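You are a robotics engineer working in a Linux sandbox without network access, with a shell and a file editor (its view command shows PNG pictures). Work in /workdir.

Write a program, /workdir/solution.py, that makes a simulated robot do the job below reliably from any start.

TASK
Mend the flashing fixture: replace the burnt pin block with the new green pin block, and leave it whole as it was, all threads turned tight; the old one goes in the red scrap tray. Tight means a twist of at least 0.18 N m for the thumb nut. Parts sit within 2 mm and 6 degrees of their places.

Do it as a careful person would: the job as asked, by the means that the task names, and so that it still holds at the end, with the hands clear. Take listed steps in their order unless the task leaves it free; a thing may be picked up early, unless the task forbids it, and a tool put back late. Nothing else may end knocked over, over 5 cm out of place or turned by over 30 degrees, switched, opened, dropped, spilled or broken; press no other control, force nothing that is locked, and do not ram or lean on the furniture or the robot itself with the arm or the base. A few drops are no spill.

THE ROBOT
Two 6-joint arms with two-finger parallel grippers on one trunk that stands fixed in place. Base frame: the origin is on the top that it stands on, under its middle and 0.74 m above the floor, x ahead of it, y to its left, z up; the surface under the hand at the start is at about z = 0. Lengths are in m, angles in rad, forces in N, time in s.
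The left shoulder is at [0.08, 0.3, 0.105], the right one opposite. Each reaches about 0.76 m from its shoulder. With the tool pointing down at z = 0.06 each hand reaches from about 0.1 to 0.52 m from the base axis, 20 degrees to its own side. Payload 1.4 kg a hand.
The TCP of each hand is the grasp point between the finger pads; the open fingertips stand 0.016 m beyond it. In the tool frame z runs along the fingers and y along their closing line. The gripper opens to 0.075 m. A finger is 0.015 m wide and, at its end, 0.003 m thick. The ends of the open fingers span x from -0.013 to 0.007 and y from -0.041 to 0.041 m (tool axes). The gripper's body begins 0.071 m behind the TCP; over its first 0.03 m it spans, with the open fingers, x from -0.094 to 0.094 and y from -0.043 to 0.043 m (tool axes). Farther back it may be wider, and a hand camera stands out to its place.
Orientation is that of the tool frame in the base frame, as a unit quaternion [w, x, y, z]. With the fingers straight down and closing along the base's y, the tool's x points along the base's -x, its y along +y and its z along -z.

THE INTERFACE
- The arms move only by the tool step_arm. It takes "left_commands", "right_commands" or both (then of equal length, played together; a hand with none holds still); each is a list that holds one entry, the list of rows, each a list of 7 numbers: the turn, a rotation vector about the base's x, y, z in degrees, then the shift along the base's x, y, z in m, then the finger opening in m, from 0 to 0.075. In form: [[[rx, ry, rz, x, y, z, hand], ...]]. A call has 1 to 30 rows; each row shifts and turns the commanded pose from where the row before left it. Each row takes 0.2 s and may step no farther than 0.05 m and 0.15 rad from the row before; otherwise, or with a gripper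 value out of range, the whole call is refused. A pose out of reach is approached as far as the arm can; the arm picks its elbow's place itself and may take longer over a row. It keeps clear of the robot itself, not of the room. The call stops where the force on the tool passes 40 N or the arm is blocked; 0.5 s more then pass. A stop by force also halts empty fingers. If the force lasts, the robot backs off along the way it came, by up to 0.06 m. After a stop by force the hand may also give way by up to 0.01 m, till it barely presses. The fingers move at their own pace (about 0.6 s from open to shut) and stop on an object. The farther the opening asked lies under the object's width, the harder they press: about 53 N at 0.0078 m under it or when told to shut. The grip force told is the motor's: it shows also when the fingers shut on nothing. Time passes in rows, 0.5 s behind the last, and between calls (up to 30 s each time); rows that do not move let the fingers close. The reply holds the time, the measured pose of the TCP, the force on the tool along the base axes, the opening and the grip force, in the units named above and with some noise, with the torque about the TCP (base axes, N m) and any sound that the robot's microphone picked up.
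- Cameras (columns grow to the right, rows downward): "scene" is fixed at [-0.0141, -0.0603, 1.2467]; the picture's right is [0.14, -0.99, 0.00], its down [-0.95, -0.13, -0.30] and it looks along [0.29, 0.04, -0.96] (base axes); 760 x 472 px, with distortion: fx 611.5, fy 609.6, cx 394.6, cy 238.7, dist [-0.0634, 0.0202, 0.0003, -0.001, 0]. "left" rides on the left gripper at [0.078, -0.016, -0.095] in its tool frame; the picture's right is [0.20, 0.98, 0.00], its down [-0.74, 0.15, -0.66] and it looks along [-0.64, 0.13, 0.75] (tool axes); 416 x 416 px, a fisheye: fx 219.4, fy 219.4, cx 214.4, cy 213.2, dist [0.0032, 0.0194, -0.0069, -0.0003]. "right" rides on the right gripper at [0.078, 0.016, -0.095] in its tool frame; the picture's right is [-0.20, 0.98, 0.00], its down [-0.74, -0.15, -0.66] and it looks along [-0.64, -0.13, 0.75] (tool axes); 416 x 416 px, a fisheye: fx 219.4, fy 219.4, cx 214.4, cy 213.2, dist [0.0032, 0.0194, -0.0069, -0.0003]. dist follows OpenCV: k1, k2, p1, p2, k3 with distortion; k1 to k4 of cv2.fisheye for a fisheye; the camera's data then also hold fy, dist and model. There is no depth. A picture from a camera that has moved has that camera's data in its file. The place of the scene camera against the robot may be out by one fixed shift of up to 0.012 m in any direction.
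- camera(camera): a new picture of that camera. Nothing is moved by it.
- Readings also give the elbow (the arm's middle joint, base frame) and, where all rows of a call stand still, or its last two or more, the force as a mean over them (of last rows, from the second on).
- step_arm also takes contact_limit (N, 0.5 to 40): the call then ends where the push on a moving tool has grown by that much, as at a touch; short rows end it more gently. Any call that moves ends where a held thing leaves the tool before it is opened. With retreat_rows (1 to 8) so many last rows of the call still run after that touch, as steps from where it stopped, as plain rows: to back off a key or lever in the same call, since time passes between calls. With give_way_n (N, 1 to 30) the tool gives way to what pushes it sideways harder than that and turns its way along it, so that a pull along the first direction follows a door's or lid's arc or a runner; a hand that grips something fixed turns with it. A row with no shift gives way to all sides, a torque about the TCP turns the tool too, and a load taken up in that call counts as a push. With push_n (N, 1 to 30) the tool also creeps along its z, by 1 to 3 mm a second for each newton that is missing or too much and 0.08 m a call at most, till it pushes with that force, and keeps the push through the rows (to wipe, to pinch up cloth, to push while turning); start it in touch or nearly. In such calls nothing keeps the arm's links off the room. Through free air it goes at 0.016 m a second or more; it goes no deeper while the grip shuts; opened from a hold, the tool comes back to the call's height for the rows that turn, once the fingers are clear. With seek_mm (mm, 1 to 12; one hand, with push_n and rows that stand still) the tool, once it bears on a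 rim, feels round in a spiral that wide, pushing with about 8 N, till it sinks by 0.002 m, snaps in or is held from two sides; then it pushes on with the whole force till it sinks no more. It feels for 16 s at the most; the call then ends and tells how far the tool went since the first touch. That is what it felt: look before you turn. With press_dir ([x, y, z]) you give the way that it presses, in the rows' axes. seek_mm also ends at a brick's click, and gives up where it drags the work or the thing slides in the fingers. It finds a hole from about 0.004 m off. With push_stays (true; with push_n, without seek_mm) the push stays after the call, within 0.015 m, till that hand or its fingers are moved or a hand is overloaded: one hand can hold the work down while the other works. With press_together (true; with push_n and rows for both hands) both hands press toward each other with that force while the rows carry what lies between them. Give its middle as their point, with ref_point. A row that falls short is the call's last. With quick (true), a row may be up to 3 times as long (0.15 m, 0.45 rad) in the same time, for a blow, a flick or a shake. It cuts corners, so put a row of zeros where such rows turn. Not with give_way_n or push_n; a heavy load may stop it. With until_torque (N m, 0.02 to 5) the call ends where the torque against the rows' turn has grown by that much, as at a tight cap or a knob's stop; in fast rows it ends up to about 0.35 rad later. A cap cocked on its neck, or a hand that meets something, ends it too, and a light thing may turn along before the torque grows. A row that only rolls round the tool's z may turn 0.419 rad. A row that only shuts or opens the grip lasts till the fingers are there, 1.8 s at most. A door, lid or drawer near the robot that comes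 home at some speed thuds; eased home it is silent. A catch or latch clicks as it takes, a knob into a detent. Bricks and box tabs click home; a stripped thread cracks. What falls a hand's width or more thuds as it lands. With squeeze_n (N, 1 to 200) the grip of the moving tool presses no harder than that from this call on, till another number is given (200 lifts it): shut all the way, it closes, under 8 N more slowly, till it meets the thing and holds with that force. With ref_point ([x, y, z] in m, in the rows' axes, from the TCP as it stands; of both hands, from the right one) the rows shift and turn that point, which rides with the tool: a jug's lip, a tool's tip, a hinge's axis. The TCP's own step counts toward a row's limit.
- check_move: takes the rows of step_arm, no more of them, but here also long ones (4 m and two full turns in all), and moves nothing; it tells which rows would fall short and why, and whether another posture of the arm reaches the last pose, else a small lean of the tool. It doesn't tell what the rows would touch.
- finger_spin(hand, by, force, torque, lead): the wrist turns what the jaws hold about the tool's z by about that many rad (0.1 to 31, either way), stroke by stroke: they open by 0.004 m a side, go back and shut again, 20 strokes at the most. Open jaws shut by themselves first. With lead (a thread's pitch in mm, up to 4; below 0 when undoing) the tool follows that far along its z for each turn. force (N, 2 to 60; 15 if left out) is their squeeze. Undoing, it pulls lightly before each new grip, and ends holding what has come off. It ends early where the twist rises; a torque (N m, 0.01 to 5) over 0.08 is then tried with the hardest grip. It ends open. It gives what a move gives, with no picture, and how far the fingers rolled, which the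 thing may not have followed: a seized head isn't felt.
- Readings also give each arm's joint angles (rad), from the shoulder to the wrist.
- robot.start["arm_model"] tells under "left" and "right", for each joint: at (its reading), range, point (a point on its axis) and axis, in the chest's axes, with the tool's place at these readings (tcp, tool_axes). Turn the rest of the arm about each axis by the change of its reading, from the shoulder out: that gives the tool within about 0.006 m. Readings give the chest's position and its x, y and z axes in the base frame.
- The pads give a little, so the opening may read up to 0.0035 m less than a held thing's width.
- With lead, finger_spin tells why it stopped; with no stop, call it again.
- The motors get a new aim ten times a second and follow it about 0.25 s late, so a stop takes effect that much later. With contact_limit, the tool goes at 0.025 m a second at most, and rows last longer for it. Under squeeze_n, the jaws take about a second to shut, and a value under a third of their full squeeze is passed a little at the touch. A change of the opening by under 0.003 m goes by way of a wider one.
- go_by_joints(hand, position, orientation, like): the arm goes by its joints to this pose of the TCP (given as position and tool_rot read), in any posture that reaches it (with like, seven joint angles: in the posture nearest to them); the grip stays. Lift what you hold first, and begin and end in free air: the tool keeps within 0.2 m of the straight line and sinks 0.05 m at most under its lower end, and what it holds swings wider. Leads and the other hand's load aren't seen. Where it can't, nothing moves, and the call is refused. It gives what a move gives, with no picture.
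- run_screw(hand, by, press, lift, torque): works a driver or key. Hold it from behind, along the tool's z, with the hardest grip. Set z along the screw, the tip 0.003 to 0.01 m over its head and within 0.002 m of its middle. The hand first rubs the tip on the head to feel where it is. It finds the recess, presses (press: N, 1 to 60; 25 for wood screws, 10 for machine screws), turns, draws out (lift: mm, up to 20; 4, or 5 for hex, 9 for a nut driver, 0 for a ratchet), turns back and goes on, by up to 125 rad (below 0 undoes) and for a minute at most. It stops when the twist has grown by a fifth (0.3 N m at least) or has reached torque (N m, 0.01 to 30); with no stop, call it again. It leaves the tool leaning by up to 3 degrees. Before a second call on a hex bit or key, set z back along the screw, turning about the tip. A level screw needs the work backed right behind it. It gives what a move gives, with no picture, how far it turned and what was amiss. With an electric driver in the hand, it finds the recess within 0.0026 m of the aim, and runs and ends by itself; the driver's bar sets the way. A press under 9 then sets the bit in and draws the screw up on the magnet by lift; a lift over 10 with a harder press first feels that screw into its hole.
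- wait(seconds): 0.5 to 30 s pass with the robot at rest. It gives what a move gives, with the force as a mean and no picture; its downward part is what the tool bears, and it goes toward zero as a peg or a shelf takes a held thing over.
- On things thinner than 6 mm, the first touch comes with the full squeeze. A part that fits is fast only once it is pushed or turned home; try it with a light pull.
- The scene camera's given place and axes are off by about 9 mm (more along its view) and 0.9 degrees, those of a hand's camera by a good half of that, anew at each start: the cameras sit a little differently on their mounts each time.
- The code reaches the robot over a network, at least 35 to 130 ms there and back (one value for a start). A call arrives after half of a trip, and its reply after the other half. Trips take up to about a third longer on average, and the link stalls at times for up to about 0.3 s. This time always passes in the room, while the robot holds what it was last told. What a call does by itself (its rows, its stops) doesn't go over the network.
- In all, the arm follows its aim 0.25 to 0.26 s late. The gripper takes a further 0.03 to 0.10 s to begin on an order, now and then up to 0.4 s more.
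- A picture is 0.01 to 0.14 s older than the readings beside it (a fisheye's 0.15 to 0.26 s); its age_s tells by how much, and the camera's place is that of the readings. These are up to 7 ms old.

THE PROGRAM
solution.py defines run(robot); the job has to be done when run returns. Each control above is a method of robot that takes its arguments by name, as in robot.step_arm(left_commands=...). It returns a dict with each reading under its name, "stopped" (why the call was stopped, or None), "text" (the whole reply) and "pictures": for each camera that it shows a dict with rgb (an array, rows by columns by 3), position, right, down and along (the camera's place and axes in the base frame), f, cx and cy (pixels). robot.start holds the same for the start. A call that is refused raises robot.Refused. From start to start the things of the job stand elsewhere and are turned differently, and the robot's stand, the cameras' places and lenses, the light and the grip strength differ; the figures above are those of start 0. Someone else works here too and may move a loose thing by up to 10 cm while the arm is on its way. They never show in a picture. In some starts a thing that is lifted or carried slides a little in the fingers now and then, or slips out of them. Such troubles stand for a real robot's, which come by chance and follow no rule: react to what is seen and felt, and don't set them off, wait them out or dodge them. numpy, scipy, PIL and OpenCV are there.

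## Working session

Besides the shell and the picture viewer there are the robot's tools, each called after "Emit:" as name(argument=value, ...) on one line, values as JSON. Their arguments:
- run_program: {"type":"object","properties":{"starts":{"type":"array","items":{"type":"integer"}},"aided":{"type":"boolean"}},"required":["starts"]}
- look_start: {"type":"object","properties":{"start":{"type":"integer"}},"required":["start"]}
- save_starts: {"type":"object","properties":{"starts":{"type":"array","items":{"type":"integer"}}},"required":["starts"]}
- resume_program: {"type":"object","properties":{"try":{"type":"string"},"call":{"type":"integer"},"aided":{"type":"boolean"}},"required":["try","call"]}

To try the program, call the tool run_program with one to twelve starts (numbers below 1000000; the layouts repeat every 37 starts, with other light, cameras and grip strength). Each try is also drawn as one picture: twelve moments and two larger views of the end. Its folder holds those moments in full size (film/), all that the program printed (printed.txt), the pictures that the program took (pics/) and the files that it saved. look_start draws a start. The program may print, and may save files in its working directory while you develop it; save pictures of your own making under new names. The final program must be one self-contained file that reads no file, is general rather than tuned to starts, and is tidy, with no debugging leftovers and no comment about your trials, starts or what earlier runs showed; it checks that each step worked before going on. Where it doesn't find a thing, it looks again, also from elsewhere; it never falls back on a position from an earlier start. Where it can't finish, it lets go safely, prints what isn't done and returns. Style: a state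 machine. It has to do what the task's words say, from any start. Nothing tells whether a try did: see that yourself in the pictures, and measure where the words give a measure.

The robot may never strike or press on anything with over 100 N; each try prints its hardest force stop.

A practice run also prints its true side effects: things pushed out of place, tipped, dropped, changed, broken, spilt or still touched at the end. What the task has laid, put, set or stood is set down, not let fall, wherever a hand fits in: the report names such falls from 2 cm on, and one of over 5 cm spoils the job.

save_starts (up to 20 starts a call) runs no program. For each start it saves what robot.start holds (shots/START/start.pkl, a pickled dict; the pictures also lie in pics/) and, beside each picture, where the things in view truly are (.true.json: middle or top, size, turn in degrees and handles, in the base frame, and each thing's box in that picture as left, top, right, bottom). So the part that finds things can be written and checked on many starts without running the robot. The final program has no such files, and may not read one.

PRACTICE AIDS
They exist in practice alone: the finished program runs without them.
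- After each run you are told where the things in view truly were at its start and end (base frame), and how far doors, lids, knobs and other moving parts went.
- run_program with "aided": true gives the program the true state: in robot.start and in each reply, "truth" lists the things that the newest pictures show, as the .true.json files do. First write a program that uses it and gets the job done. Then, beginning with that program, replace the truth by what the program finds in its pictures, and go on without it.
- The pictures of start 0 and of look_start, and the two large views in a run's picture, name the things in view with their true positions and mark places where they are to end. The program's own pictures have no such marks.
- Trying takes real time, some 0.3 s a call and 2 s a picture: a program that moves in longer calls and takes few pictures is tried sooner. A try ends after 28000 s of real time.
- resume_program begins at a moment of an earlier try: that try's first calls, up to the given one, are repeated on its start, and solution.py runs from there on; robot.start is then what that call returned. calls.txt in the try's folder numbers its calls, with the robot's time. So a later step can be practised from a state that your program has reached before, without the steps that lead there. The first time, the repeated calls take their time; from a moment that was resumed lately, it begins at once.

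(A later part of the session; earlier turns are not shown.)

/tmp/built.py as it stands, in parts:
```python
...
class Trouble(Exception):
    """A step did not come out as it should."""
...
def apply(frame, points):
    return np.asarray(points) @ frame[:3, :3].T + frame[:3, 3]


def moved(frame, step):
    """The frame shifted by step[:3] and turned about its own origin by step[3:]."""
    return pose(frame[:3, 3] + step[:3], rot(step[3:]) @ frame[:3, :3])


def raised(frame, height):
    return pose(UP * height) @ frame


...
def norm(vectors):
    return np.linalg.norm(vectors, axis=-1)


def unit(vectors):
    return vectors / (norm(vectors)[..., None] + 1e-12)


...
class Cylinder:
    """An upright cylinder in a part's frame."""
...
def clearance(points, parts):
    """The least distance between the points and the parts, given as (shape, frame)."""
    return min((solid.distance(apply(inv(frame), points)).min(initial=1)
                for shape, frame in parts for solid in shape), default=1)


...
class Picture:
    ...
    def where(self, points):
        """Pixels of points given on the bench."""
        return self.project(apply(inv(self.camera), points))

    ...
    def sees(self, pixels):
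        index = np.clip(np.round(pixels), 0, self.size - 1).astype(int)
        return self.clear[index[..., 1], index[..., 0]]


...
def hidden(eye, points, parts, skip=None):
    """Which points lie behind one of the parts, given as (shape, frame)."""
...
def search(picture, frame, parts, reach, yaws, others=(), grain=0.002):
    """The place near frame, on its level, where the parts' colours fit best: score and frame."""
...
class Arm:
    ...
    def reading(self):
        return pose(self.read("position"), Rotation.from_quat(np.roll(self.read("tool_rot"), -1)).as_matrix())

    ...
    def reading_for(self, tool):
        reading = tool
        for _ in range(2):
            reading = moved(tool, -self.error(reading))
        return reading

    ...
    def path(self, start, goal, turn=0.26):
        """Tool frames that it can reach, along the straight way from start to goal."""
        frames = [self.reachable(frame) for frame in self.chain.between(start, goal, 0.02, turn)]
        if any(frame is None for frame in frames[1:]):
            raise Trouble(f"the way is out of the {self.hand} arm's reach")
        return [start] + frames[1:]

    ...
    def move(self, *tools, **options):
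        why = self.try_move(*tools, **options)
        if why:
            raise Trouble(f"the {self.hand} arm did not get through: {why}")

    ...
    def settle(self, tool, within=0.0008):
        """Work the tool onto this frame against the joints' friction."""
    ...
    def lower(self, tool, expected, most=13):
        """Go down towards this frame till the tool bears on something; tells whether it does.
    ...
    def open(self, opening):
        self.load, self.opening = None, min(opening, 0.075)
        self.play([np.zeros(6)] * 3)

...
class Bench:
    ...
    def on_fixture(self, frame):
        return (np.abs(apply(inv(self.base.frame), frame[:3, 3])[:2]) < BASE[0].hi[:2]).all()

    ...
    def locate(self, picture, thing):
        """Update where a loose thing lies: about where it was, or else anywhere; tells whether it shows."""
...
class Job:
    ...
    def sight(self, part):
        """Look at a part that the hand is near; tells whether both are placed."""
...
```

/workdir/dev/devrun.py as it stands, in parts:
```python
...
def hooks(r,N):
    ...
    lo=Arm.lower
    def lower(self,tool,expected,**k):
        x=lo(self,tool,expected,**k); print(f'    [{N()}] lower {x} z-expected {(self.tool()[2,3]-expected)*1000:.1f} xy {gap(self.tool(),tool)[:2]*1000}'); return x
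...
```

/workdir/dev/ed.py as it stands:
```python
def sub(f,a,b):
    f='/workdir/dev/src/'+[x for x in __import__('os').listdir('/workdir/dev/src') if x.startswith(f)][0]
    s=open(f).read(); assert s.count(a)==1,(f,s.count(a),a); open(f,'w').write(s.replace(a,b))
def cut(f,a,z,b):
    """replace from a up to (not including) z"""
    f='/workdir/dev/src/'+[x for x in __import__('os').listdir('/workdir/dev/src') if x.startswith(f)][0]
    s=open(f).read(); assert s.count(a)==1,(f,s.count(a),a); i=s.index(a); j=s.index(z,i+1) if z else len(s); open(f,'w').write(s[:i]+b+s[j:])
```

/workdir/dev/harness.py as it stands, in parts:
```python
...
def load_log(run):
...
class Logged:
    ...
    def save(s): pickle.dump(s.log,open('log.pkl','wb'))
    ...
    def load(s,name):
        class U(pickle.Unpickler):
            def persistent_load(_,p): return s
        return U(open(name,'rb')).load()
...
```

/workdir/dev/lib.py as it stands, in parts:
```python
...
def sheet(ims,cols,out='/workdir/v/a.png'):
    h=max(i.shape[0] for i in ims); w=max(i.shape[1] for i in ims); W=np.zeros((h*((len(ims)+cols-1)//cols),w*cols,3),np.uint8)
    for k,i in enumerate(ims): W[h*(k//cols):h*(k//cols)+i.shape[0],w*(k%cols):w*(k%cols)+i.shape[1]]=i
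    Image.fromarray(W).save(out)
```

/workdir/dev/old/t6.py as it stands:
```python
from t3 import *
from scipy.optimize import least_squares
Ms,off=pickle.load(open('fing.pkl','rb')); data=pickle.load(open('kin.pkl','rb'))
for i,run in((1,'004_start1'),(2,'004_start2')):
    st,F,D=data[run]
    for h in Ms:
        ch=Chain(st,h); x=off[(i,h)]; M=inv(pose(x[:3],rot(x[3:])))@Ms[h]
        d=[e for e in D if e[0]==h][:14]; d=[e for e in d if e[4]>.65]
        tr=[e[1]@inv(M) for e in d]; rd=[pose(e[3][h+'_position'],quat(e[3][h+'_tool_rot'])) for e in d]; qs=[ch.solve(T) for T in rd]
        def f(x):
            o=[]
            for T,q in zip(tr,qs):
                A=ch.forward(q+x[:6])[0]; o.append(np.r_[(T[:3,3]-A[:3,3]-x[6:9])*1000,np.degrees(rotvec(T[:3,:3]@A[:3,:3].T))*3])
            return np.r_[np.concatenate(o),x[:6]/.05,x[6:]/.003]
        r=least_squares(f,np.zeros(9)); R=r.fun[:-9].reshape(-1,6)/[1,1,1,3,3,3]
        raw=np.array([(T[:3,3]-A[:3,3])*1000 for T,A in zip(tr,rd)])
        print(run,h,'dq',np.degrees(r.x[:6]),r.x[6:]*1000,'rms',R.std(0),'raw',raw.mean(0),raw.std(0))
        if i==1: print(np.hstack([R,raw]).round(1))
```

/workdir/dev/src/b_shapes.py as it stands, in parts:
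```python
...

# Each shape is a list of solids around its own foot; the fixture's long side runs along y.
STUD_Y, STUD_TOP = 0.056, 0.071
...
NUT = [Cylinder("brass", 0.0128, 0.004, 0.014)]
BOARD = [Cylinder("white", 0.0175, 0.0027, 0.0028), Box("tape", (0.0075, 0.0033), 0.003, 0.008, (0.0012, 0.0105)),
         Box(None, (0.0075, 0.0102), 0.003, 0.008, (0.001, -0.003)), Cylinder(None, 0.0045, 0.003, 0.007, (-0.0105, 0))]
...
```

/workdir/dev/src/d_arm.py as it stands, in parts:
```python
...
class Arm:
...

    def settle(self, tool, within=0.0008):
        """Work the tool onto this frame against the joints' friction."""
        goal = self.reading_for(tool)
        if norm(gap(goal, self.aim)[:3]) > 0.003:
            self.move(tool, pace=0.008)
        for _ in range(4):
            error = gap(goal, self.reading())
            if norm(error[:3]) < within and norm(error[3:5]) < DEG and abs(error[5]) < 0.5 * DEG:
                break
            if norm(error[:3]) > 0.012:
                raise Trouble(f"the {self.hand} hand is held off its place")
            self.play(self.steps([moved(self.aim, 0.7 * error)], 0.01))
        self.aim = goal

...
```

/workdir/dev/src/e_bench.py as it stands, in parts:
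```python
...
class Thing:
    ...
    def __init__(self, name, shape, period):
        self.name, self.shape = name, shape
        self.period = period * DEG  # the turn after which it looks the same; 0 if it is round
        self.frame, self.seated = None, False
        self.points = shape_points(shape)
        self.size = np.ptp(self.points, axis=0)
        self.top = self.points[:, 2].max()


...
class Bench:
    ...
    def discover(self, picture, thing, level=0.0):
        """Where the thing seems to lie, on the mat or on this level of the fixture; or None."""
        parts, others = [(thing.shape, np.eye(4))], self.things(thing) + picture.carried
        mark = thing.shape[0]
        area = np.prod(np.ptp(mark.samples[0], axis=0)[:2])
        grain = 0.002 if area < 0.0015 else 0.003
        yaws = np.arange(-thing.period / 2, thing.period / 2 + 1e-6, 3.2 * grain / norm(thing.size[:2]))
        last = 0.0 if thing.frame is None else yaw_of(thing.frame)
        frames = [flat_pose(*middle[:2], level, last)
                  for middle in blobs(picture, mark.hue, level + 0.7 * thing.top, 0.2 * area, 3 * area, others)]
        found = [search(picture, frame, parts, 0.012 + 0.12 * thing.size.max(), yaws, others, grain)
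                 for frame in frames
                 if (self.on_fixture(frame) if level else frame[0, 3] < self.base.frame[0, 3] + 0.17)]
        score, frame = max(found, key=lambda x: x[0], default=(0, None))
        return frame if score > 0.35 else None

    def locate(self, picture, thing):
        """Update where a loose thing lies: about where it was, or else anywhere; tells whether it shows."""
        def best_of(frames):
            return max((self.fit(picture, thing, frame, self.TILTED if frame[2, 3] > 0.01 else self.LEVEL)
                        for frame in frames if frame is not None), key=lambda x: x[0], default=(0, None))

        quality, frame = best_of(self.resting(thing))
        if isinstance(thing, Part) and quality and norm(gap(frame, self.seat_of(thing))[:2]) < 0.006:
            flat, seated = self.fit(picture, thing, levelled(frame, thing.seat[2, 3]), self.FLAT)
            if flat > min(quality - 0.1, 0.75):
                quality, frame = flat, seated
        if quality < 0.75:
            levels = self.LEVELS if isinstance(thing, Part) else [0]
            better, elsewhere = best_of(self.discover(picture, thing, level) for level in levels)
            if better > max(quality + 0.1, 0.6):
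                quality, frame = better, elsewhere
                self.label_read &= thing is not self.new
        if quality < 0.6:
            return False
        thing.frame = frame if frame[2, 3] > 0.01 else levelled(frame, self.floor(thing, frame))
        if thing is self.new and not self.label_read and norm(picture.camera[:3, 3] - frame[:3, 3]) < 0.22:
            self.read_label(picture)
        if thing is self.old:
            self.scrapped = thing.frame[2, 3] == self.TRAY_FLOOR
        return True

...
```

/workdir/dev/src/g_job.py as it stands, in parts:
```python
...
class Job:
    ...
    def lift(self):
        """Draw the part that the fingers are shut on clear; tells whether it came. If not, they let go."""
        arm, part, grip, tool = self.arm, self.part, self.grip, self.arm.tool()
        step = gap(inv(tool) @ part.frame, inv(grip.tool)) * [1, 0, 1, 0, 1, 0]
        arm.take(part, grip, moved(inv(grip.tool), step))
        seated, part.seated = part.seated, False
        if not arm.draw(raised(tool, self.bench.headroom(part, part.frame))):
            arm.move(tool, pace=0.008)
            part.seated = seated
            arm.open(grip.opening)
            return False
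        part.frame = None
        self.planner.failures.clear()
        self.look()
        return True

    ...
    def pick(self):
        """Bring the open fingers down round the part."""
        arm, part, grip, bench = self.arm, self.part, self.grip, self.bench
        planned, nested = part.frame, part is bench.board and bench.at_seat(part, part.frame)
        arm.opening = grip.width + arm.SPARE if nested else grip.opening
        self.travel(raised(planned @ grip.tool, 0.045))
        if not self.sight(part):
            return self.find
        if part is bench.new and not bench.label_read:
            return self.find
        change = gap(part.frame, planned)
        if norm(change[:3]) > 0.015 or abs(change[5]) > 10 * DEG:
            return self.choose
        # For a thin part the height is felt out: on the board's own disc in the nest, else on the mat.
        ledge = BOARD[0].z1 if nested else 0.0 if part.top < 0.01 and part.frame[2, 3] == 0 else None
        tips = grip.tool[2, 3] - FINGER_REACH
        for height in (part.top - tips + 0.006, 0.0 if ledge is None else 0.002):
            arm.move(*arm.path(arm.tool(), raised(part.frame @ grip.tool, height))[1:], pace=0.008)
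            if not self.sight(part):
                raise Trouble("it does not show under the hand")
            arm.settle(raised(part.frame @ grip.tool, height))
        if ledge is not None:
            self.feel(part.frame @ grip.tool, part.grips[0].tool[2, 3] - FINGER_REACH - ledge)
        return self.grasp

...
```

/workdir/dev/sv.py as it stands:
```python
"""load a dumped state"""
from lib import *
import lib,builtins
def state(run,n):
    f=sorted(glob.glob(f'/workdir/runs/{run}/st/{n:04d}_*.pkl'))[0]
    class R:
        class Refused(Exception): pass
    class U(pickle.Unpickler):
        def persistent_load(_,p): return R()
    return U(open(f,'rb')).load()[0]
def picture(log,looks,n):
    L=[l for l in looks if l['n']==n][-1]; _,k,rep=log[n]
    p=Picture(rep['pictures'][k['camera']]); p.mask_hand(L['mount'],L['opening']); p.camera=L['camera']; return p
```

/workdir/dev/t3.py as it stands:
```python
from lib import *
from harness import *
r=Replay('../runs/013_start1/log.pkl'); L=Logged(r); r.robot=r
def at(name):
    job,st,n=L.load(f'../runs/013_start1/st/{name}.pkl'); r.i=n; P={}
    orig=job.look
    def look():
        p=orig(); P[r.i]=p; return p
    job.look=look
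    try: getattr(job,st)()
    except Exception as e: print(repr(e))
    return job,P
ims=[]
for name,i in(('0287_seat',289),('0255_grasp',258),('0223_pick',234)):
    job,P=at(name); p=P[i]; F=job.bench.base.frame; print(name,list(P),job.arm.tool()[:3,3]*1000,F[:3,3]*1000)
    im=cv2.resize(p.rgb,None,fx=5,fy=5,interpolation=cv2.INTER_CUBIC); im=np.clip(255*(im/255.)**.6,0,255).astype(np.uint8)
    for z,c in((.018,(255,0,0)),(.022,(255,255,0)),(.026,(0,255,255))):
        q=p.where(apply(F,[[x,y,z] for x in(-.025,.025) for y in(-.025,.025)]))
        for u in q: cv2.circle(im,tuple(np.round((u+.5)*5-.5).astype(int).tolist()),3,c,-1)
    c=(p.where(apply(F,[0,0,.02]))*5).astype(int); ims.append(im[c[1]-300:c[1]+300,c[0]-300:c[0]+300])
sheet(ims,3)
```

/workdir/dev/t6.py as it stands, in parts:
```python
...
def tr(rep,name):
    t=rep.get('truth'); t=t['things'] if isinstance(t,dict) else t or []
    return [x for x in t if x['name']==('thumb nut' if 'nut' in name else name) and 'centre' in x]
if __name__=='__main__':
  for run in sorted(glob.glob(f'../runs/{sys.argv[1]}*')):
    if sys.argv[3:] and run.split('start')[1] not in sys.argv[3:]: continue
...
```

Emit:
run_program(starts=[1,12], aided=true)

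```text
start 1: the program ran to its end; ended at 338 s after 232 calls; force stops 0; side effects: none; picture: runs/020_start1/film.png
truly, at the start (base frame, m): green pin block middle [0.343, 0.194, 0.009], turned -99.0 degrees; nest plate middle [0.3, 0.04, 0.037], turned -90.0 degrees; reference board middle [0.3, 0.04, 0.041], turned -90.0 degrees; red bridge middle [0.3, 0.04, 0.05], turned -90.0 degrees; thumb nut middle [0.3, 0.096, 0.066], turned -90.0 degrees; thumb nut middle [0.3, -0.016, 0.066], turned -90.0 degrees; red scrap tray top [0.32, -0.156, 0.004], turned -59.0 degrees; white plug middle [0.351, 0.295, 0.005], turned -90.0 degrees; white plug middle [0.351, 0.341, 0.005], turned -90.0 degrees; blue plug middle [0.348, 0.395, 0.005], turned -90.0 degrees; blue plug middle [0.347, 0.441, 0.005], turned -90.0 degrees; red scrap tray middle [0.32, -0.156, 0.014], turned -59.0 degrees; docked watch head middle [0.469, 0.47, 0.051], turned -20.0 degrees; white lead middle [0.229, 0.318, 0.002]; red plug middle [0.348, 0.495, 0.005], turned -90.0 degrees; blue lead middle [0.229, 0.418, 0.002]
truly, at the end (base frame, m): green pin block middle [0.343, 0.194, 0.009], turned -99.0 degrees; nest plate middle [0.3, 0.04, 0.037], turned -90.0 degrees; reference board middle [0.3, 0.04, 0.041], turned -90.0 degrees; red bridge middle [0.3, 0.04, 0.05], turned -90.0 degrees; thumb nut middle [0.3, 0.096, 0.066], turned -90.0 degrees; thumb nut middle [0.3, -0.016, 0.066], turned -90.0 degrees; red scrap tray top [0.32, -0.156, 0.004], turned -59.0 degrees; white plug middle [0.351, 0.295, 0.005], turned -90.0 degrees; white plug middle [0.351, 0.341, 0.005], turned -90.0 degrees; red scrap tray middle [0.32, -0.156, 0.014], turned -59.0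 degrees; blue plug middle [0.348, 0.395, 0.005], turned -90.0 degrees; fixture leaflet middle [0.541, -0.092, 0.133], turned -98.0 degrees; blue plug middle [0.347, 0.441, 0.005], turned -90.0 degrees; white lead middle [0.229, 0.318, 0.002]; red plug middle [0.348, 0.495, 0.005], turned -90.0 degrees; blue lead middle [0.229, 0.418, 0.002]
0.001 {} 0.014 (1.9 0.4 -1.3)>(0.6 -0.1 -0.4) (2.1 -0.5 -1.7)>(0.4 -0.7 -0.9) (2.5 -0.7 -0.2)>(0.3 -0.8 -1.1)
0.002 {'contact_limit': 20} 0.002 (1.4 -0.4 -2.2)>(-0.3 -0.6 -2.2) (1.0 -0.7 -2.7)>(-0.1 -0.6 -2.0) (-0.2 -1.10.002 {'contact_limit': 20} 0.004 (2.0 -0.0 -3.4)>(-0.0 0.1 -2.0) (2.6 0.1 -2.0)>(-0.0 -0.1 -1.3) (2.7 0.1 -2.0.002 {'contact_limit': 20} 0.006 (2.6 -0.1 -2.1)>(0.4 -0.8 -1.0) (2.5 0.1 -2.1)>(-0.1 0.3 -1.5) (2.5 -0.2 -1.0.002 {'contact_limit': 20} 0.009 (2.5 -0.5 -1.3)>(0.4 -0.3 -1.3) (2.0 -0.5 -2.2)>(-0.7 -0.3 -2.8) (2.4 -0.4 00.002 {'contact_limit': 20} 0.014 (2.9 -0.0 -0.3)>(0.3 -0.5 -2.4) (2.0 0.1 -0.6)>(-0.2 -0.1 -1.4) (2.4 -0.6 -0steps (1.7 -0.4 -1.2) (2.0 -0.0 0.2) (1.2 -0.0 0.2) (0.0 -0.2 -0.2) (0.2 -0.3 0.6) (0.8 -0.2 1.0) (-0.1 -0.4 -

start 12: the program ran to its end; ended at 352 s after 238 calls; force stops 0; side effects: none; picture: runs/020_start12/film.png
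truly, at the start (base frame, m): green pin block middle [0.448, 0.176, 0.009], turned -19.0 degrees; nest plate middle [0.35, -0.01, 0.037], turned -90.0 degrees; reference board middle [0.35, -0.01, 0.041], turned -90.0 degrees; red bridge middle [0.35, -0.01, 0.05], turned -90.0 degrees; thumb nut middle [0.35, 0.046, 0.066], turned -90.0 degrees; thumb nut middle [0.35, -0.066, 0.066], turned -90.0 degrees; red scrap tray top [0.335, -0.196, 0.004], turned -83.0 degrees; white plug middle [0.401, 0.291, 0.005], turned -90.0 degrees; white plug middle [0.401, 0.245, 0.005], turned -90.0 degrees; blue plug middle [0.398, 0.345, 0.005], turned -90.0 degrees; blue plug middle [0.397, 0.391, 0.005], turned -90.0 degrees; red scrap tray middle [0.335, -0.196, 0.014], turned -83.0 degrees; white lead middle [0.279, 0.268, 0.002]; docked watch head middle [0.519, 0.42, 0.051], turned -20.0 degrees; blue lead middle [0.279, 0.368, 0.002]; red plug middle [0.398, 0.445, 0.005], turned -90.0 degrees
truly, at the end (base frame, m): green pin block middle [0.448, 0.176, 0.009], turned -19.0 degrees; nest plate middle [0.35, -0.01, 0.037], turned -90.0 degrees; reference board middle [0.35, -0.01, 0.041], turned -90.0 degrees; red bridge middle [0.35, -0.01, 0.05], turned -90.0 degrees; thumb nut middle [0.35, 0.046, 0.066], turned -90.0 degrees; thumb nut middle [0.35, -0.066, 0.066], turned -90.0 degrees; red scrap tray top [0.335, -0.196, 0.004], turned -83.0 degrees; white plug middle [0.401, 0.291, 0.005], turned -90.0 degrees; blue plug middle [0.398, 0.345, 0.005], turned -90.0 degrees; white plug middle [0.401, 0.245, 0.005], turned -90.0 degrees; blue plug middle [0.397, 0.391, 0.005], turned -90.0 degrees; docked watch head middle [0.519, 0.42, 0.051], turned -20.0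 degrees; red scrap tray middle [0.335, -0.196, 0.014], turned -83.0 degrees; white lead middle [0.279, 0.268, 0.002]; red plug middle [0.398, 0.445, 0.005], turned -90.0 degrees; blue lead middle [0.279, 0.368, 0.002]
0.001 {} 0.014 (0.6 -0.1 0.0)>(-2.1 0.0 -1.1) (-0.6 -0.2 -1.3)>(-1.9 -0.6 -0.8) (0.8 0.4 0.3)>(-1.3 0.3 1.1)
0.002 {'contact_limit': 20} 0.002 (-0.9 0.4 -0.2)>(-1.1 0.4 1.1) (-0.1 -0.2 0.0)>(-1.3 0.3 1.1) (-0.4 0.5 -0.40.002 {'contact_limit': 20} 0.004 (0.2 -0.1 -1.4)>(-1.4 -0.4 0.6) (0.5 -0.1 -1.1)>(-1.6 -0.3 0.4) (0.2 0.1 -1.0.002 {'contact_limit': 20} 0.006 (0.2 -0.0 -1.6)>(-1.9 0.3 -0.3) (0.4 0.3 -0.9)>(-1.1 -0.1 0.5) (1.1 0.4 0.1)0.002 {'contact_limit': 20} 0.009 (0.3 0.4 -0.2)>(-1.4 0.0 0.3) (0.6 0.2 -0.3)>(-2.2 0.2 -0.6) (-0.2 0.1 -1.2)0.002 {'contact_limit': 20} 0.014 (0.2 0.1 0.3)>(-1.8 -0.1 0.6) (0.4 -0.1 0.5)>(-2.1 -0.1 -0.5) (0.2 -0.1 0.7)steps (-0.1 0.1 0.2) (-0.3 0.2 1.0) (0.1 0.3 1.8) (-1.0 0.2 1.8) (-2.2 0.1 1.1) (-2.1 -0.5 1.9) (-1.3 -0.2 2.1
```

```bash
cd /workdir/runs; grep -v '^\[' 020_start1/trace.txt | cut -c1-330;  grep -v '^\[' 020_start12/trace.txt | cut -c1-330 | head -17
```

```text
left settled (-0.6 -0.3 0.0)
0.002 {} 0.002 (0.6 -0.5 -1.2)>(0.6 -0.8 0.1) (1.2 -0.9 -1.2)>(1.2 -1.5 0.6) (1.6 -0.9 -0.8)>(1.3 -0.9 0.8)
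0.002 {} 0.004 (2.2 -0.9 -1.3)>(0.0 -0.9 -0.2) (2.2 -0.9 -1.4)>(0.7 -1.2 0.6) (2.6 -1.0 -1.0)>(0.4 -1.0 0.4)
0.002 {} 0.006 (2.5 -0.9 -0.5)>(-0.1 -1.1 0.4) (2.3 -0.8 -1.2)>(-0.9 -0.3 0.0) (2.3 -0.4 -1.8)>(-0.1 -0.8 0.0)
0.002 {} 0.009 (3.0 -1.1 -0.6)>(-0.1 -0.1 0.4) (2.2 -0.8 -1.7)>(-0.1 -0.4 0.3) (2.1 -0.7 -1.4)>(-0.1 -0.5 -0.1)
0.002 {} 0.014 (1.9 -0.5 -1.6)>(-0.1 -1.1 0.5) (2.5 -1.0 -0.7)>(0.1 -0.3 1.0) (2.7 -1.4 0.0)>(-0.1 -0.7 0.7)
0.001 {} 0.002 (-0.1 -0.6 -1.1)>(0.2 -0.3 0.1) (0.1 -0.6 -1.7)>(0.2 -0.4 -0.4) (1.8 -0.4 -0.5)>(0.4 -0.3 0.0)
0.001 {} 0.004 (1.6 -0.6 -2.2)>(0.1 -0.3 -0.7) (3.1 -0.8 -0.6)>(0.6 -0.7 -0.1) (2.9 -0.9 -1.5)>(1.9 -0.9 1.5)
0.001 {} 0.006 (2.8 -0.7 -0.7)>(0.4 -0.4 0.2) (2.8 -0.7 -1.0)>(0.0 -0.9 0.6) (2.7 -0.5 -0.8)>(1.1 -0.0 1.5)
0.001 {} 0.009 (1.8 -0.7 -1.1)>(0.3 -0.6 -0.1) (2.4 -1.0 -2.1)>(0.7 0.4 1.2) (3.1 -0.9 -0.3)>(0.1 -0.1 0.6)
0.001 {} 0.014 (1.8 -0.4 -0.9)>(-0.4 -0.5 0.7) (2.7 -0.7 0.7)>(0.1 -0.5 0.1) (2.6 -1.0 -1.1)>(0.6 -0.2 0.3)
0.002 {'contact_limit': 20} 0.002 (0.6 -0.5 -1.6)>(0.6 -0.2 -0.1) (1.1 -0.2 -1.2)>(0.8 -0.7 0.2) (0.9 -0.7 -1.0)>(0.6 -0.8 0.2)
0.002 {'contact_limit': 20} 0.004 (2.2 -1.2 -1.6)>(0.8 -0.2 0.4) (1.7 -0.7 -1.9)>(1.1 -0.0 1.1) (3.0 -0.1 -0.8)>(0.8 -0.1 0.5)
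0.002 {'contact_limit': 20} 0.006 (3.1 -0.7 0.3)>(0.4 -0.7 0.9) (2.5 -0.0 -1.2)>(0.3 -0.3 0.6) (3.1 -0.5 -0.9)>(0.3 -0.2 1.0)
0.002 {'contact_limit': 20} 0.009 (2.7 -0.4 -0.8)>(0.3 -0.5 0.2) (2.4 -0.7 -1.3)>(-0.1 -0.3 -0.9) (2.8 -0.7 -0.8)>(0.4 -0.2 0.7)
0.002 {'contact_limit': 20} 0.014 (3.3 -0.2 0.7)>(-0.4 -0.1 0.1) (2.3 -0.5 -1.1)>(-0.8 -0.0 -0.8) (2.3 -0.1 -0.7)>(-0.3 -0.2 -1.2)
steps (2.7 -0.8 -0.4) (2.7 -0.8 0.4) (2.2 -0.8 0.7) (1.2 -0.8 0.4) (1.0 -0.9 1.2) (0.7 -0.2 1.7) (-0.2 -0.3 -0.4) (0.1 0.1 0.0) (0.6 -0.2 0.7) (-0.1 -0.3 -0.5) (-0.2 0.1 0.4) (0.4 -0.2 1.0) (0.1 -0.7 -0.1) (-0.0 -0.3 -0.2) (0.0 0.3 0.0)
right settled (0.2 0.5 -0.2)
0.002 {} 0.002 (2.2 1.0 0.0)>(1.8 0.6 1.3) (2.0 0.7 -0.3)>(1.0 0.3 0.4) (2.6 0.7 0.2)>(0.4 0.7 -0.4)
0.002 {} 0.004 (1.7 0.9 -0.9)>(0.3 1.0 0.1) (2.2 0.4 -0.7)>(-0.5 0.2 -1.1) (2.1 0.4 -1.3)>(0.2 0.3 0.3)
0.002 {} 0.006 (2.3 0.2 -0.7)>(-0.2 -0.0 0.3) (2.0 0.0 0.0)>(0.3 -0.7 0.4) (1.7 0.3 -1.2)>(-0.7 0.0 -0.5)
0.002 {} 0.009 (2.5 0.0 0.1)>(0.7 0.4 1.1) (2.4 -0.0 -0.6)>(-0.4 0.4 -1.5) (2.3 -0.2 -0.9)>(0.5 0.1 -0.9)
0.002 {} 0.014 (2.3 0.2 0.0)>(-0.3 0.3 -1.8) (1.3 0.4 -1.5)>(0.6 -0.2 -0.7) (3.2 0.3 0.4)>(0.4 -0.3 -1.7)
0.001 {} 0.002 (0.7 -0.4 -2.9)>(-0.0 0.1 -2.4) (0.0 -0.2 -4.1)>(-0.1 -0.0 -2.6) (0.1 0.6 -4.0)>(-0.2 0.3 -2.3)
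0.001 {} 0.004 (1.5 -0.2 -3.7)>(0.1 0.4 -1.6) (2.6 -0.2 -2.4)>(0.2 0.2 -2.6) (2.2 0.2 -2.9)>(1.1 0.2 -0.6)
0.001 {} 0.006 (2.3 0.2 -1.4)>(0.1 -0.1 -1.1) (2.2 -0.4 -1.6)>(-0.0 -0.1 -1.3) (2.7 0.2 -1.2)>(0.2 -0.3 -0.8)
0.001 {} 0.009 (2.6 -0.1 -1.2)>(0.1 -0.6 -1.2) (2.1 -0.4 -1.8)>(0.6 0.2 -0.6) (3.2 0.1 0.3)>(-0.1 -0.5 -2.0)
0.001 {} 0.014 (1.9 0.4 -1.3)>(0.6 -0.1 -0.4) (2.1 -0.5 -1.7)>(0.4 -0.7 -0.9) (2.5 -0.7 -0.2)>(0.3 -0.8 -1.1)
0.002 {'contact_limit': 20} 0.002 (1.4 -0.4 -2.2)>(-0.3 -0.6 -2.2) (1.0 -0.7 -2.7)>(-0.1 -0.6 -2.0) (-0.2 -1.1 -3.8)>(0.1 -0.1 -2.8)
0.002 {'contact_limit': 20} 0.004 (2.0 -0.0 -3.4)>(-0.0 0.1 -2.0) (2.6 0.1 -2.0)>(-0.0 -0.1 -1.3) (2.7 0.1 -2.0)>(1.0 0.3 -0.6)
0.002 {'contact_limit': 20} 0.006 (2.6 -0.1 -2.1)>(0.4 -0.8 -1.0) (2.5 0.1 -2.1)>(-0.1 0.3 -1.5) (2.5 -0.2 -1.9)>(0.1 -0.1 -1.6)
0.002 {'contact_limit': 20} 0.009 (2.5 -0.5 -1.3)>(0.4 -0.3 -1.3) (2.0 -0.5 -2.2)>(-0.7 -0.3 -2.8) (2.4 -0.4 0.1)>(0.6 -0.2 0.6)
0.002 {'contact_limit': 20} 0.014 (2.9 -0.0 -0.3)>(0.3 -0.5 -2.4) (2.0 0.1 -0.6)>(-0.2 -0.1 -1.4) (2.4 -0.6 -0.8)>(1.1 -0.5 -0.3)
steps (1.7 -0.4 -1.2) (2.0 -0.0 0.2) (1.2 -0.0 0.2) (0.0 -0.2 -0.2) (0.2 -0.3 0.6) (0.8 -0.2 1.0) (-0.1 -0.4 -0.9) (0.4 -0.5 -0.1) (0.6 -0.1 -0.6) (0.3 -0.1 -0.9) (0.3 -0.6 -1.4) (0.4 -0.0 -1.3) (0.5 -0.5 -1.8) (0.5 -0.5 -0.8) (0.5 -0.2 -1.0)
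left settled (0.7 0.7 -0.5)
0.002 {} 0.002 (2.2 0.6 -0.4)>(2.6 0.9 1.5) (2.5 0.8 -0.2)>(1.3 0.9 0.6) (2.9 0.9 0.4)>(1.9 0.9 1.2)
0.002 {} 0.004 (2.7 0.5 0.5)>(0.2 0.9 1.6) (2.5 0.4 0.1)>(0.5 0.7 1.6) (2.5 0.7 0.1)>(0.5 0.7 1.7)
0.002 {} 0.006 (3.0 1.1 0.7)>(-0.0 0.7 1.0) (2.2 1.1 -0.3)>(-0.5 0.9 1.0) (2.7 0.8 0.5)>(-0.5 0.4 1.1)
0.002 {} 0.009 (2.7 0.9 0.3)>(-0.1 0.7 1.7) (2.5 1.3 0.2)>(0.0 0.7 1.7) (2.1 1.0 -0.5)>(0.3 1.2 1.0)
0.002 {} 0.014 (2.1 1.4 0.2)>(0.3 0.7 1.6) (2.0 1.2 0.3)>(-0.1 1.8 0.5) (2.4 0.8 0.4)>(0.7 0.9 1.5)
0.001 {} 0.002 (0.7 1.3 -0.3)>(0.1 0.7 0.9) (1.2 1.0 -0.0)>(1.2 0.8 1.5) (1.3 0.6 -0.2)>(1.3 0.6 1.6)
0.001 {} 0.004 (2.9 0.8 0.2)>(1.0 0.7 2.0) (2.4 1.0 -0.1)>(0.3 0.5 1.4) (2.6 0.9 0.3)>(0.2 0.9 1.4)
0.001 {} 0.006 (2.4 0.8 -0.5)>(0.2 0.6 1.6) (2.4 1.3 0.5)>(0.8 0.8 2.5) (2.1 1.4 -0.4)>(-0.2 1.1 0.9)
0.001 {} 0.009 (2.8 1.3 0.3)>(0.5 1.0 1.7) (2.6 0.8 0.8)>(0.9 0.6 2.0) (3.0 1.4 0.8)>(0.3 1.3 1.9)
0.001 {} 0.014 (2.5 0.8 1.1)>(0.5 1.9 1.9) (2.2 0.9 0.4)>(0.4 1.2 0.9) (2.4 1.1 -0.0)>(0.5 0.9 1.7)
0.002 {'contact_limit': 20} 0.002 (0.5 0.7 -0.1)>(-0.1 0.9 0.6) (0.7 0.9 -0.3)>(0.8 0.8 1.6) (1.8 0.7 0.7)>(0.5 1.1 1.1)
0.002 {'contact_limit': 20} 0.004 (3.2 1.0 1.0)>(0.3 1.0 1.7) (2.7 1.3 0.5)>(0.3 0.9 1.9) (2.2 0.6 0.1)>(-0.0 0.9 0.7)
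0.002 {'contact_limit': 20} 0.006 (2.6 1.1 0.2)>(-0.1 1.3 0.8) (2.9 1.4 0.7)>(0.1 1.5 1.4) (2.7 0.7 0.7)>(0.7 1.1 1.8)
0.002 {'contact_limit': 20} 0.009 (2.9 0.8 0.3)>(0.8 1.0 2.3) (2.6 0.8 0.2)>(0.0 1.0 1.7) (2.4 1.3 0.3)>(0.4 1.2 1.3)
0.002 {'contact_limit': 20} 0.014 (2.3 1.5 -0.0)>(0.0 1.3 1.5) (1.7 1.2 -0.7)>(-0.3 1.3 0.7) (2.3 1.5 0.4)>(0.3 1.0 1.1)
steps (3.3 0.8 1.5) (3.1 1.4 2.5) (2.4 1.2 2.5) (0.7 1.0 2.0) (0.4 0.9 1.6) (0.7 1.0 1.9) (0.5 1.0 1.3) (0.8 1.1 2.1) (0.7 1.2 1.7) (0.2 1.1 0.7) (0.8 1.1 1.4) (0.2 1.1 0.4) (0.2 1.1 1.4) (-0.2 1.1 0.6) (0.2 1.1 1.2)
```

```bash
cd /workdir/dev; grep -l "nut: it slipped" ../runs/01[789]*/printed.txt; grep -h "nut.*t[89][0-9]" ../runs/017*/printed.txt | head -5 | cut -c1-160; python3 - <<'E'
from sv import *
from harness import load_log
from t6 import tr
ims=[]
for run in ('019_start1',):
    log=load_log('../runs/'+run); looks=pickle.load(open(f'../runs/{run}/looks.pkl','rb'))
    for L in looks:
        n=L['n']
        if n in(92,425,427,430,434,438,442,447,450) or 420<n<452:
            p=picture(log,looks,n); T=[t for t in tr(log[n][2],'thumb nut') if t['tilt']>90]
            if not T: continue
            F=np.array(tr(log[0][2],'nest plate')[0]['centre'])*[1,1,0]; c=np.array(T[0]['centre'])+looks[0]['parts'][0][1][:3,3]-F
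            u,v=p.where(c).astype(int); im=cv2.resize(np.pad(p.rgb,((50,50),(50,50),(0,0)))[v:v+100,u:u+100],None,fx=3,fy=3,interpolation=cv2.INTER_CUBIC); cv2.putText(im,str(n),(2,12),0,.5,(255,255,0),1); ims.append(im)
sheet(ims,5)
E
```

```text
../runs/017_start0/printed.txt
../runs/017_start3/printed.txt
../runs/017_start6/printed.txt
../runs/018_start16/printed.txt
../runs/019_start1/printed.txt
[116] park l left thumb nut 269s/8s [486.0, 119.0, 13.0] y-14.0 t90 [404.0, -92.0, 7.0] y43.0 t0
[117] recover l left thumb nut 272s/4s [515.0, 112.0, 13.0] y166.0 t90 [404.0, -92.0, 7.0] y43.0 t0
[119] check l left thumb nut 272s/2s [515.0, 112.0, 13.0] y166.0 t90 [404.0, -92.0, 7.0] y43.0 t0
[120] find l left thumb nut 276s/8s [515.0, 112.0, 13.0] y166.0 t90 [404.0, -92.0, 7.0] y43.0 t0
[424] pick l left thumb nut 687s/10s [515.0, 112.0, 13.0] y166.0 t90 [404.0, -92.0, 7.0] y43.0 t0
```

View /workdir/v/a.png

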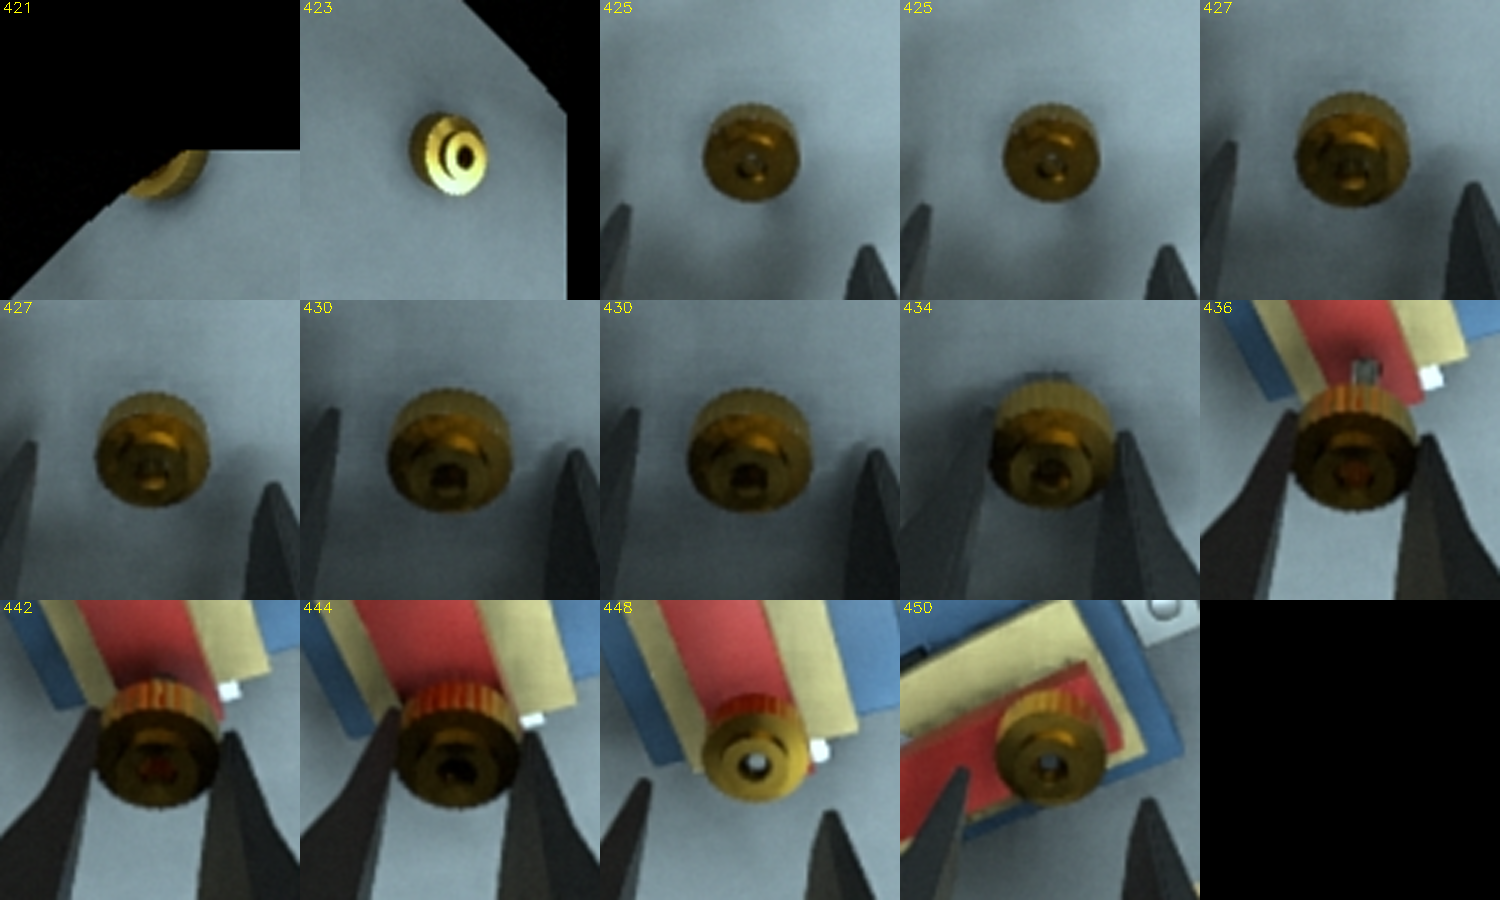

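```bash
cd /workdir/dev; cat > /tmp/e6.py <<'E'
import sys; sys.path.insert(0,'/workdir/dev')
from ed import *
cut('d_','    def settle(self','    def lower(self','''    def settle(self, tool, within=0.0007):
        """Work the tool onto this frame against the joints' friction.

        It always arrives from above: only then does it keep its line when it goes on down.
        """
        goal = self.reading_for(tool)
        if norm(gap(goal, self.aim)[:3]) > 0.003:
            self.move(tool, pace=0.004)
        for gain in (1, 0.6, 0.6, 0.6):
            error = gap(goal, self.reading())
            if norm(error[:3] * [1, 1, 0.6]) < within and norm(error[3:5]) < DEG and abs(error[5]) < 0.5 * DEG:
                break
            if norm(error[:3]) > 0.012:
                raise Trouble(f"the {self.hand} hand is held off its place")
            self.aim = moved(goal, -gain * error)
            self.move(*self.path(tool, raised(tool, 0.007))[1:], tool, pace=0.003)
        self.aim = goal

''')
sub('b_','''BOARD = [Cylinder("white", 0.0175, 0.0027, 0.0028), Box("tape", (0.0075, 0.0033), 0.003, 0.008, (0.0012, 0.0105)),''','''BOARD_DISC = 0.0028
BOARD = [Box("tape", (0.0075, 0.0033), 0.003, 0.008, (0.0012, 0.0105)), Cylinder("white", 0.0175, 0.0027, BOARD_DISC),''')
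sub('g_','BOARD[0].z1','BOARD_DISC')
sub('b_',"# Each shape is a list of solids around its own foot; the fixture's long side runs along y.","# Each shape is a list of solids around its own foot, the one that is easiest to spot first.\n# The fixture's long side runs along y.")
sub('e_','''        self.frame, self.seated = None, False
''','''        self.frame, self.seated = None, False
        self.misses = []  # places where a close look did not find it
''')
cut('e_','        found = [search(picture, frame, parts, 0.012 + 0.12','    def locate(','''        found = [search(picture, frame, parts, 0.012 + 0.12 * thing.size.max(), yaws, others, grain)
                 for frame in frames
                 if (self.on_fixture(frame) if level else frame[0, 3] < self.base.frame[0, 3] + 0.17)]

        def credible(frame):
            eye, points = picture.camera[:3, 3], apply(frame, thing.points)
            shown = picture.sees(picture.where(points)) & ~hidden(eye, points + unit(eye - points) * 0.003, others)
            return (shown.mean() > 0.6 and norm(frame[:3, 3] - eye) < 1.7 * eye[2]
                    and (thing is self.tray or clearance(points.mean(0)[None], others) > 0.003)
                    and all(norm(miss[:2] - frame[:2, 3]) > 0.015 for miss in thing.misses))

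        return next((frame for score, frame in sorted(found, key=lambda x: -x[0]) if score > 0.45 and credible(frame)),
                    None)

''')
sub('e_','''            levels = self.LEVELS if isinstance(thing, Part) else [0]
''','''            levels = self.LEVELS if thing.frame is not None and thing.frame[2, 3] > 0.01 else [0]
''')
sub('e_','max(quality + 0.1, 0.6):','max(quality + 0.1, 0.68):')
sub('g_','''        if not self.sight(part):
            return self.find
        if part is bench.new''','''        if not self.sight(part):
            part.misses.append(planned[:3, 3])
            return self.find
        if part is bench.new''')
sub('g_','''        part.frame = None
        self.planner''','''        part.frame, part.misses = None, []
        self.planner''')
E
python3 /tmp/e6.py; (timeout 570 python3 t16.py board 2 > /tmp/o1.txt 2>&1 &  (timeout 570 python3 t16.py "left thumb nut" 2;  timeout 400 python3 t16.py "nest plate" 3) > /tmp/o2.txt 2>&1; wait); tail -n 25 /tmp/o1.txt; tail -n 35 /tmp/o2.txt
```

```text
019_start15 237 yaw True 1.0 0.58 1 127 [286.73 121.42   0.  ]
019_start17 292 WRONG False 0.54 0.79 21 4 [ 211.14 -111.96    0.  ]
019_start17 315 WRONG False 0.88 2.43 582 0 [ 189.76 -143.63    0.  ]
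019_start17 339 WRONG False 0.89 2.42 582 0 [ 189.78 -144.11    0.  ]
019_start19 189 yaw True 1.0 0.98 2 17 [384.38 162.44   0.  ]
019_start23 277 yaw False 0.74 1.32 2 54 [244.12 163.84   0.  ]
019_start24 305 WRONG False 0.0 1.88 226 0 [284.71  53.58   0.  ]
019_start24 307 WRONG False 0.0 2.31 226 0 [284.61  53.48   0.  ]
019_start26 189 none True 0.95 0.49 70 3 [232.49  90.74   0.  ]
018_start16 234 none True 1.0 0.08 70 22 [193.92  79.11   0.  ]
board [((np.False_, 'WRONG'), 5), ((np.False_, 'none'), 72), ((np.False_, 'right'), 13), ((np.False_, 'yaw'), 1), ((np.True_, 'none'), 2), ((np.True_, 'right'), 43), ((np.True_, 'yaw'), 2)] 158
019_start17 324 none True 1.0 0.41 70 0 [106.1  141.48   0.  ]
019_start26 189 WRONG True 1.0 0.75 74 0 [390.05 227.87   0.  ]
018_start18 257 none True 1.0 0.14 70 0 [307.21 111.34   0.  ]
018_start22 188 none True 1.0 0.92 70 0 [439.04 -55.07   0.  ]
left thumb nut [((np.False_, 'none'), 122), ((np.False_, 'right'), 30), ((np.True_, 'WRONG'), 1), ((np.True_, 'none'), 3), ((np.True_, 'right'), 57)] 36
019_start14 221 WRONG False 0.0 0.73 240 0 [453.73  84.11   0.  ]
019_start15 207 WRONG True 1.0 0.65 84 1 [185.5    4.33   0.  ]
018_start14 203 WRONG False 0.0 0.72 240 0 [453.72  88.11   0.  ]
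nest plate [((np.False_, 'WRONG'), 2), ((np.False_, 'none'), 19), ((np.False_, 'right'), 8), ((np.True_, 'WRONG'), 1), ((np.True_, 'right'), 25)] 69
```

```bash
cd /workdir/v; python3 - <<'E'
from PIL import Image
ims=[Image.open(f'{n}.png') for n in('board','nut','plate')]
W=Image.new('RGB',(1664,sum(i.height for i in ims))); y=0
for i in ims: W.paste(i,(0,y)); y+=i.height
W.save('a.png')
E
```

```text
(no output)
```

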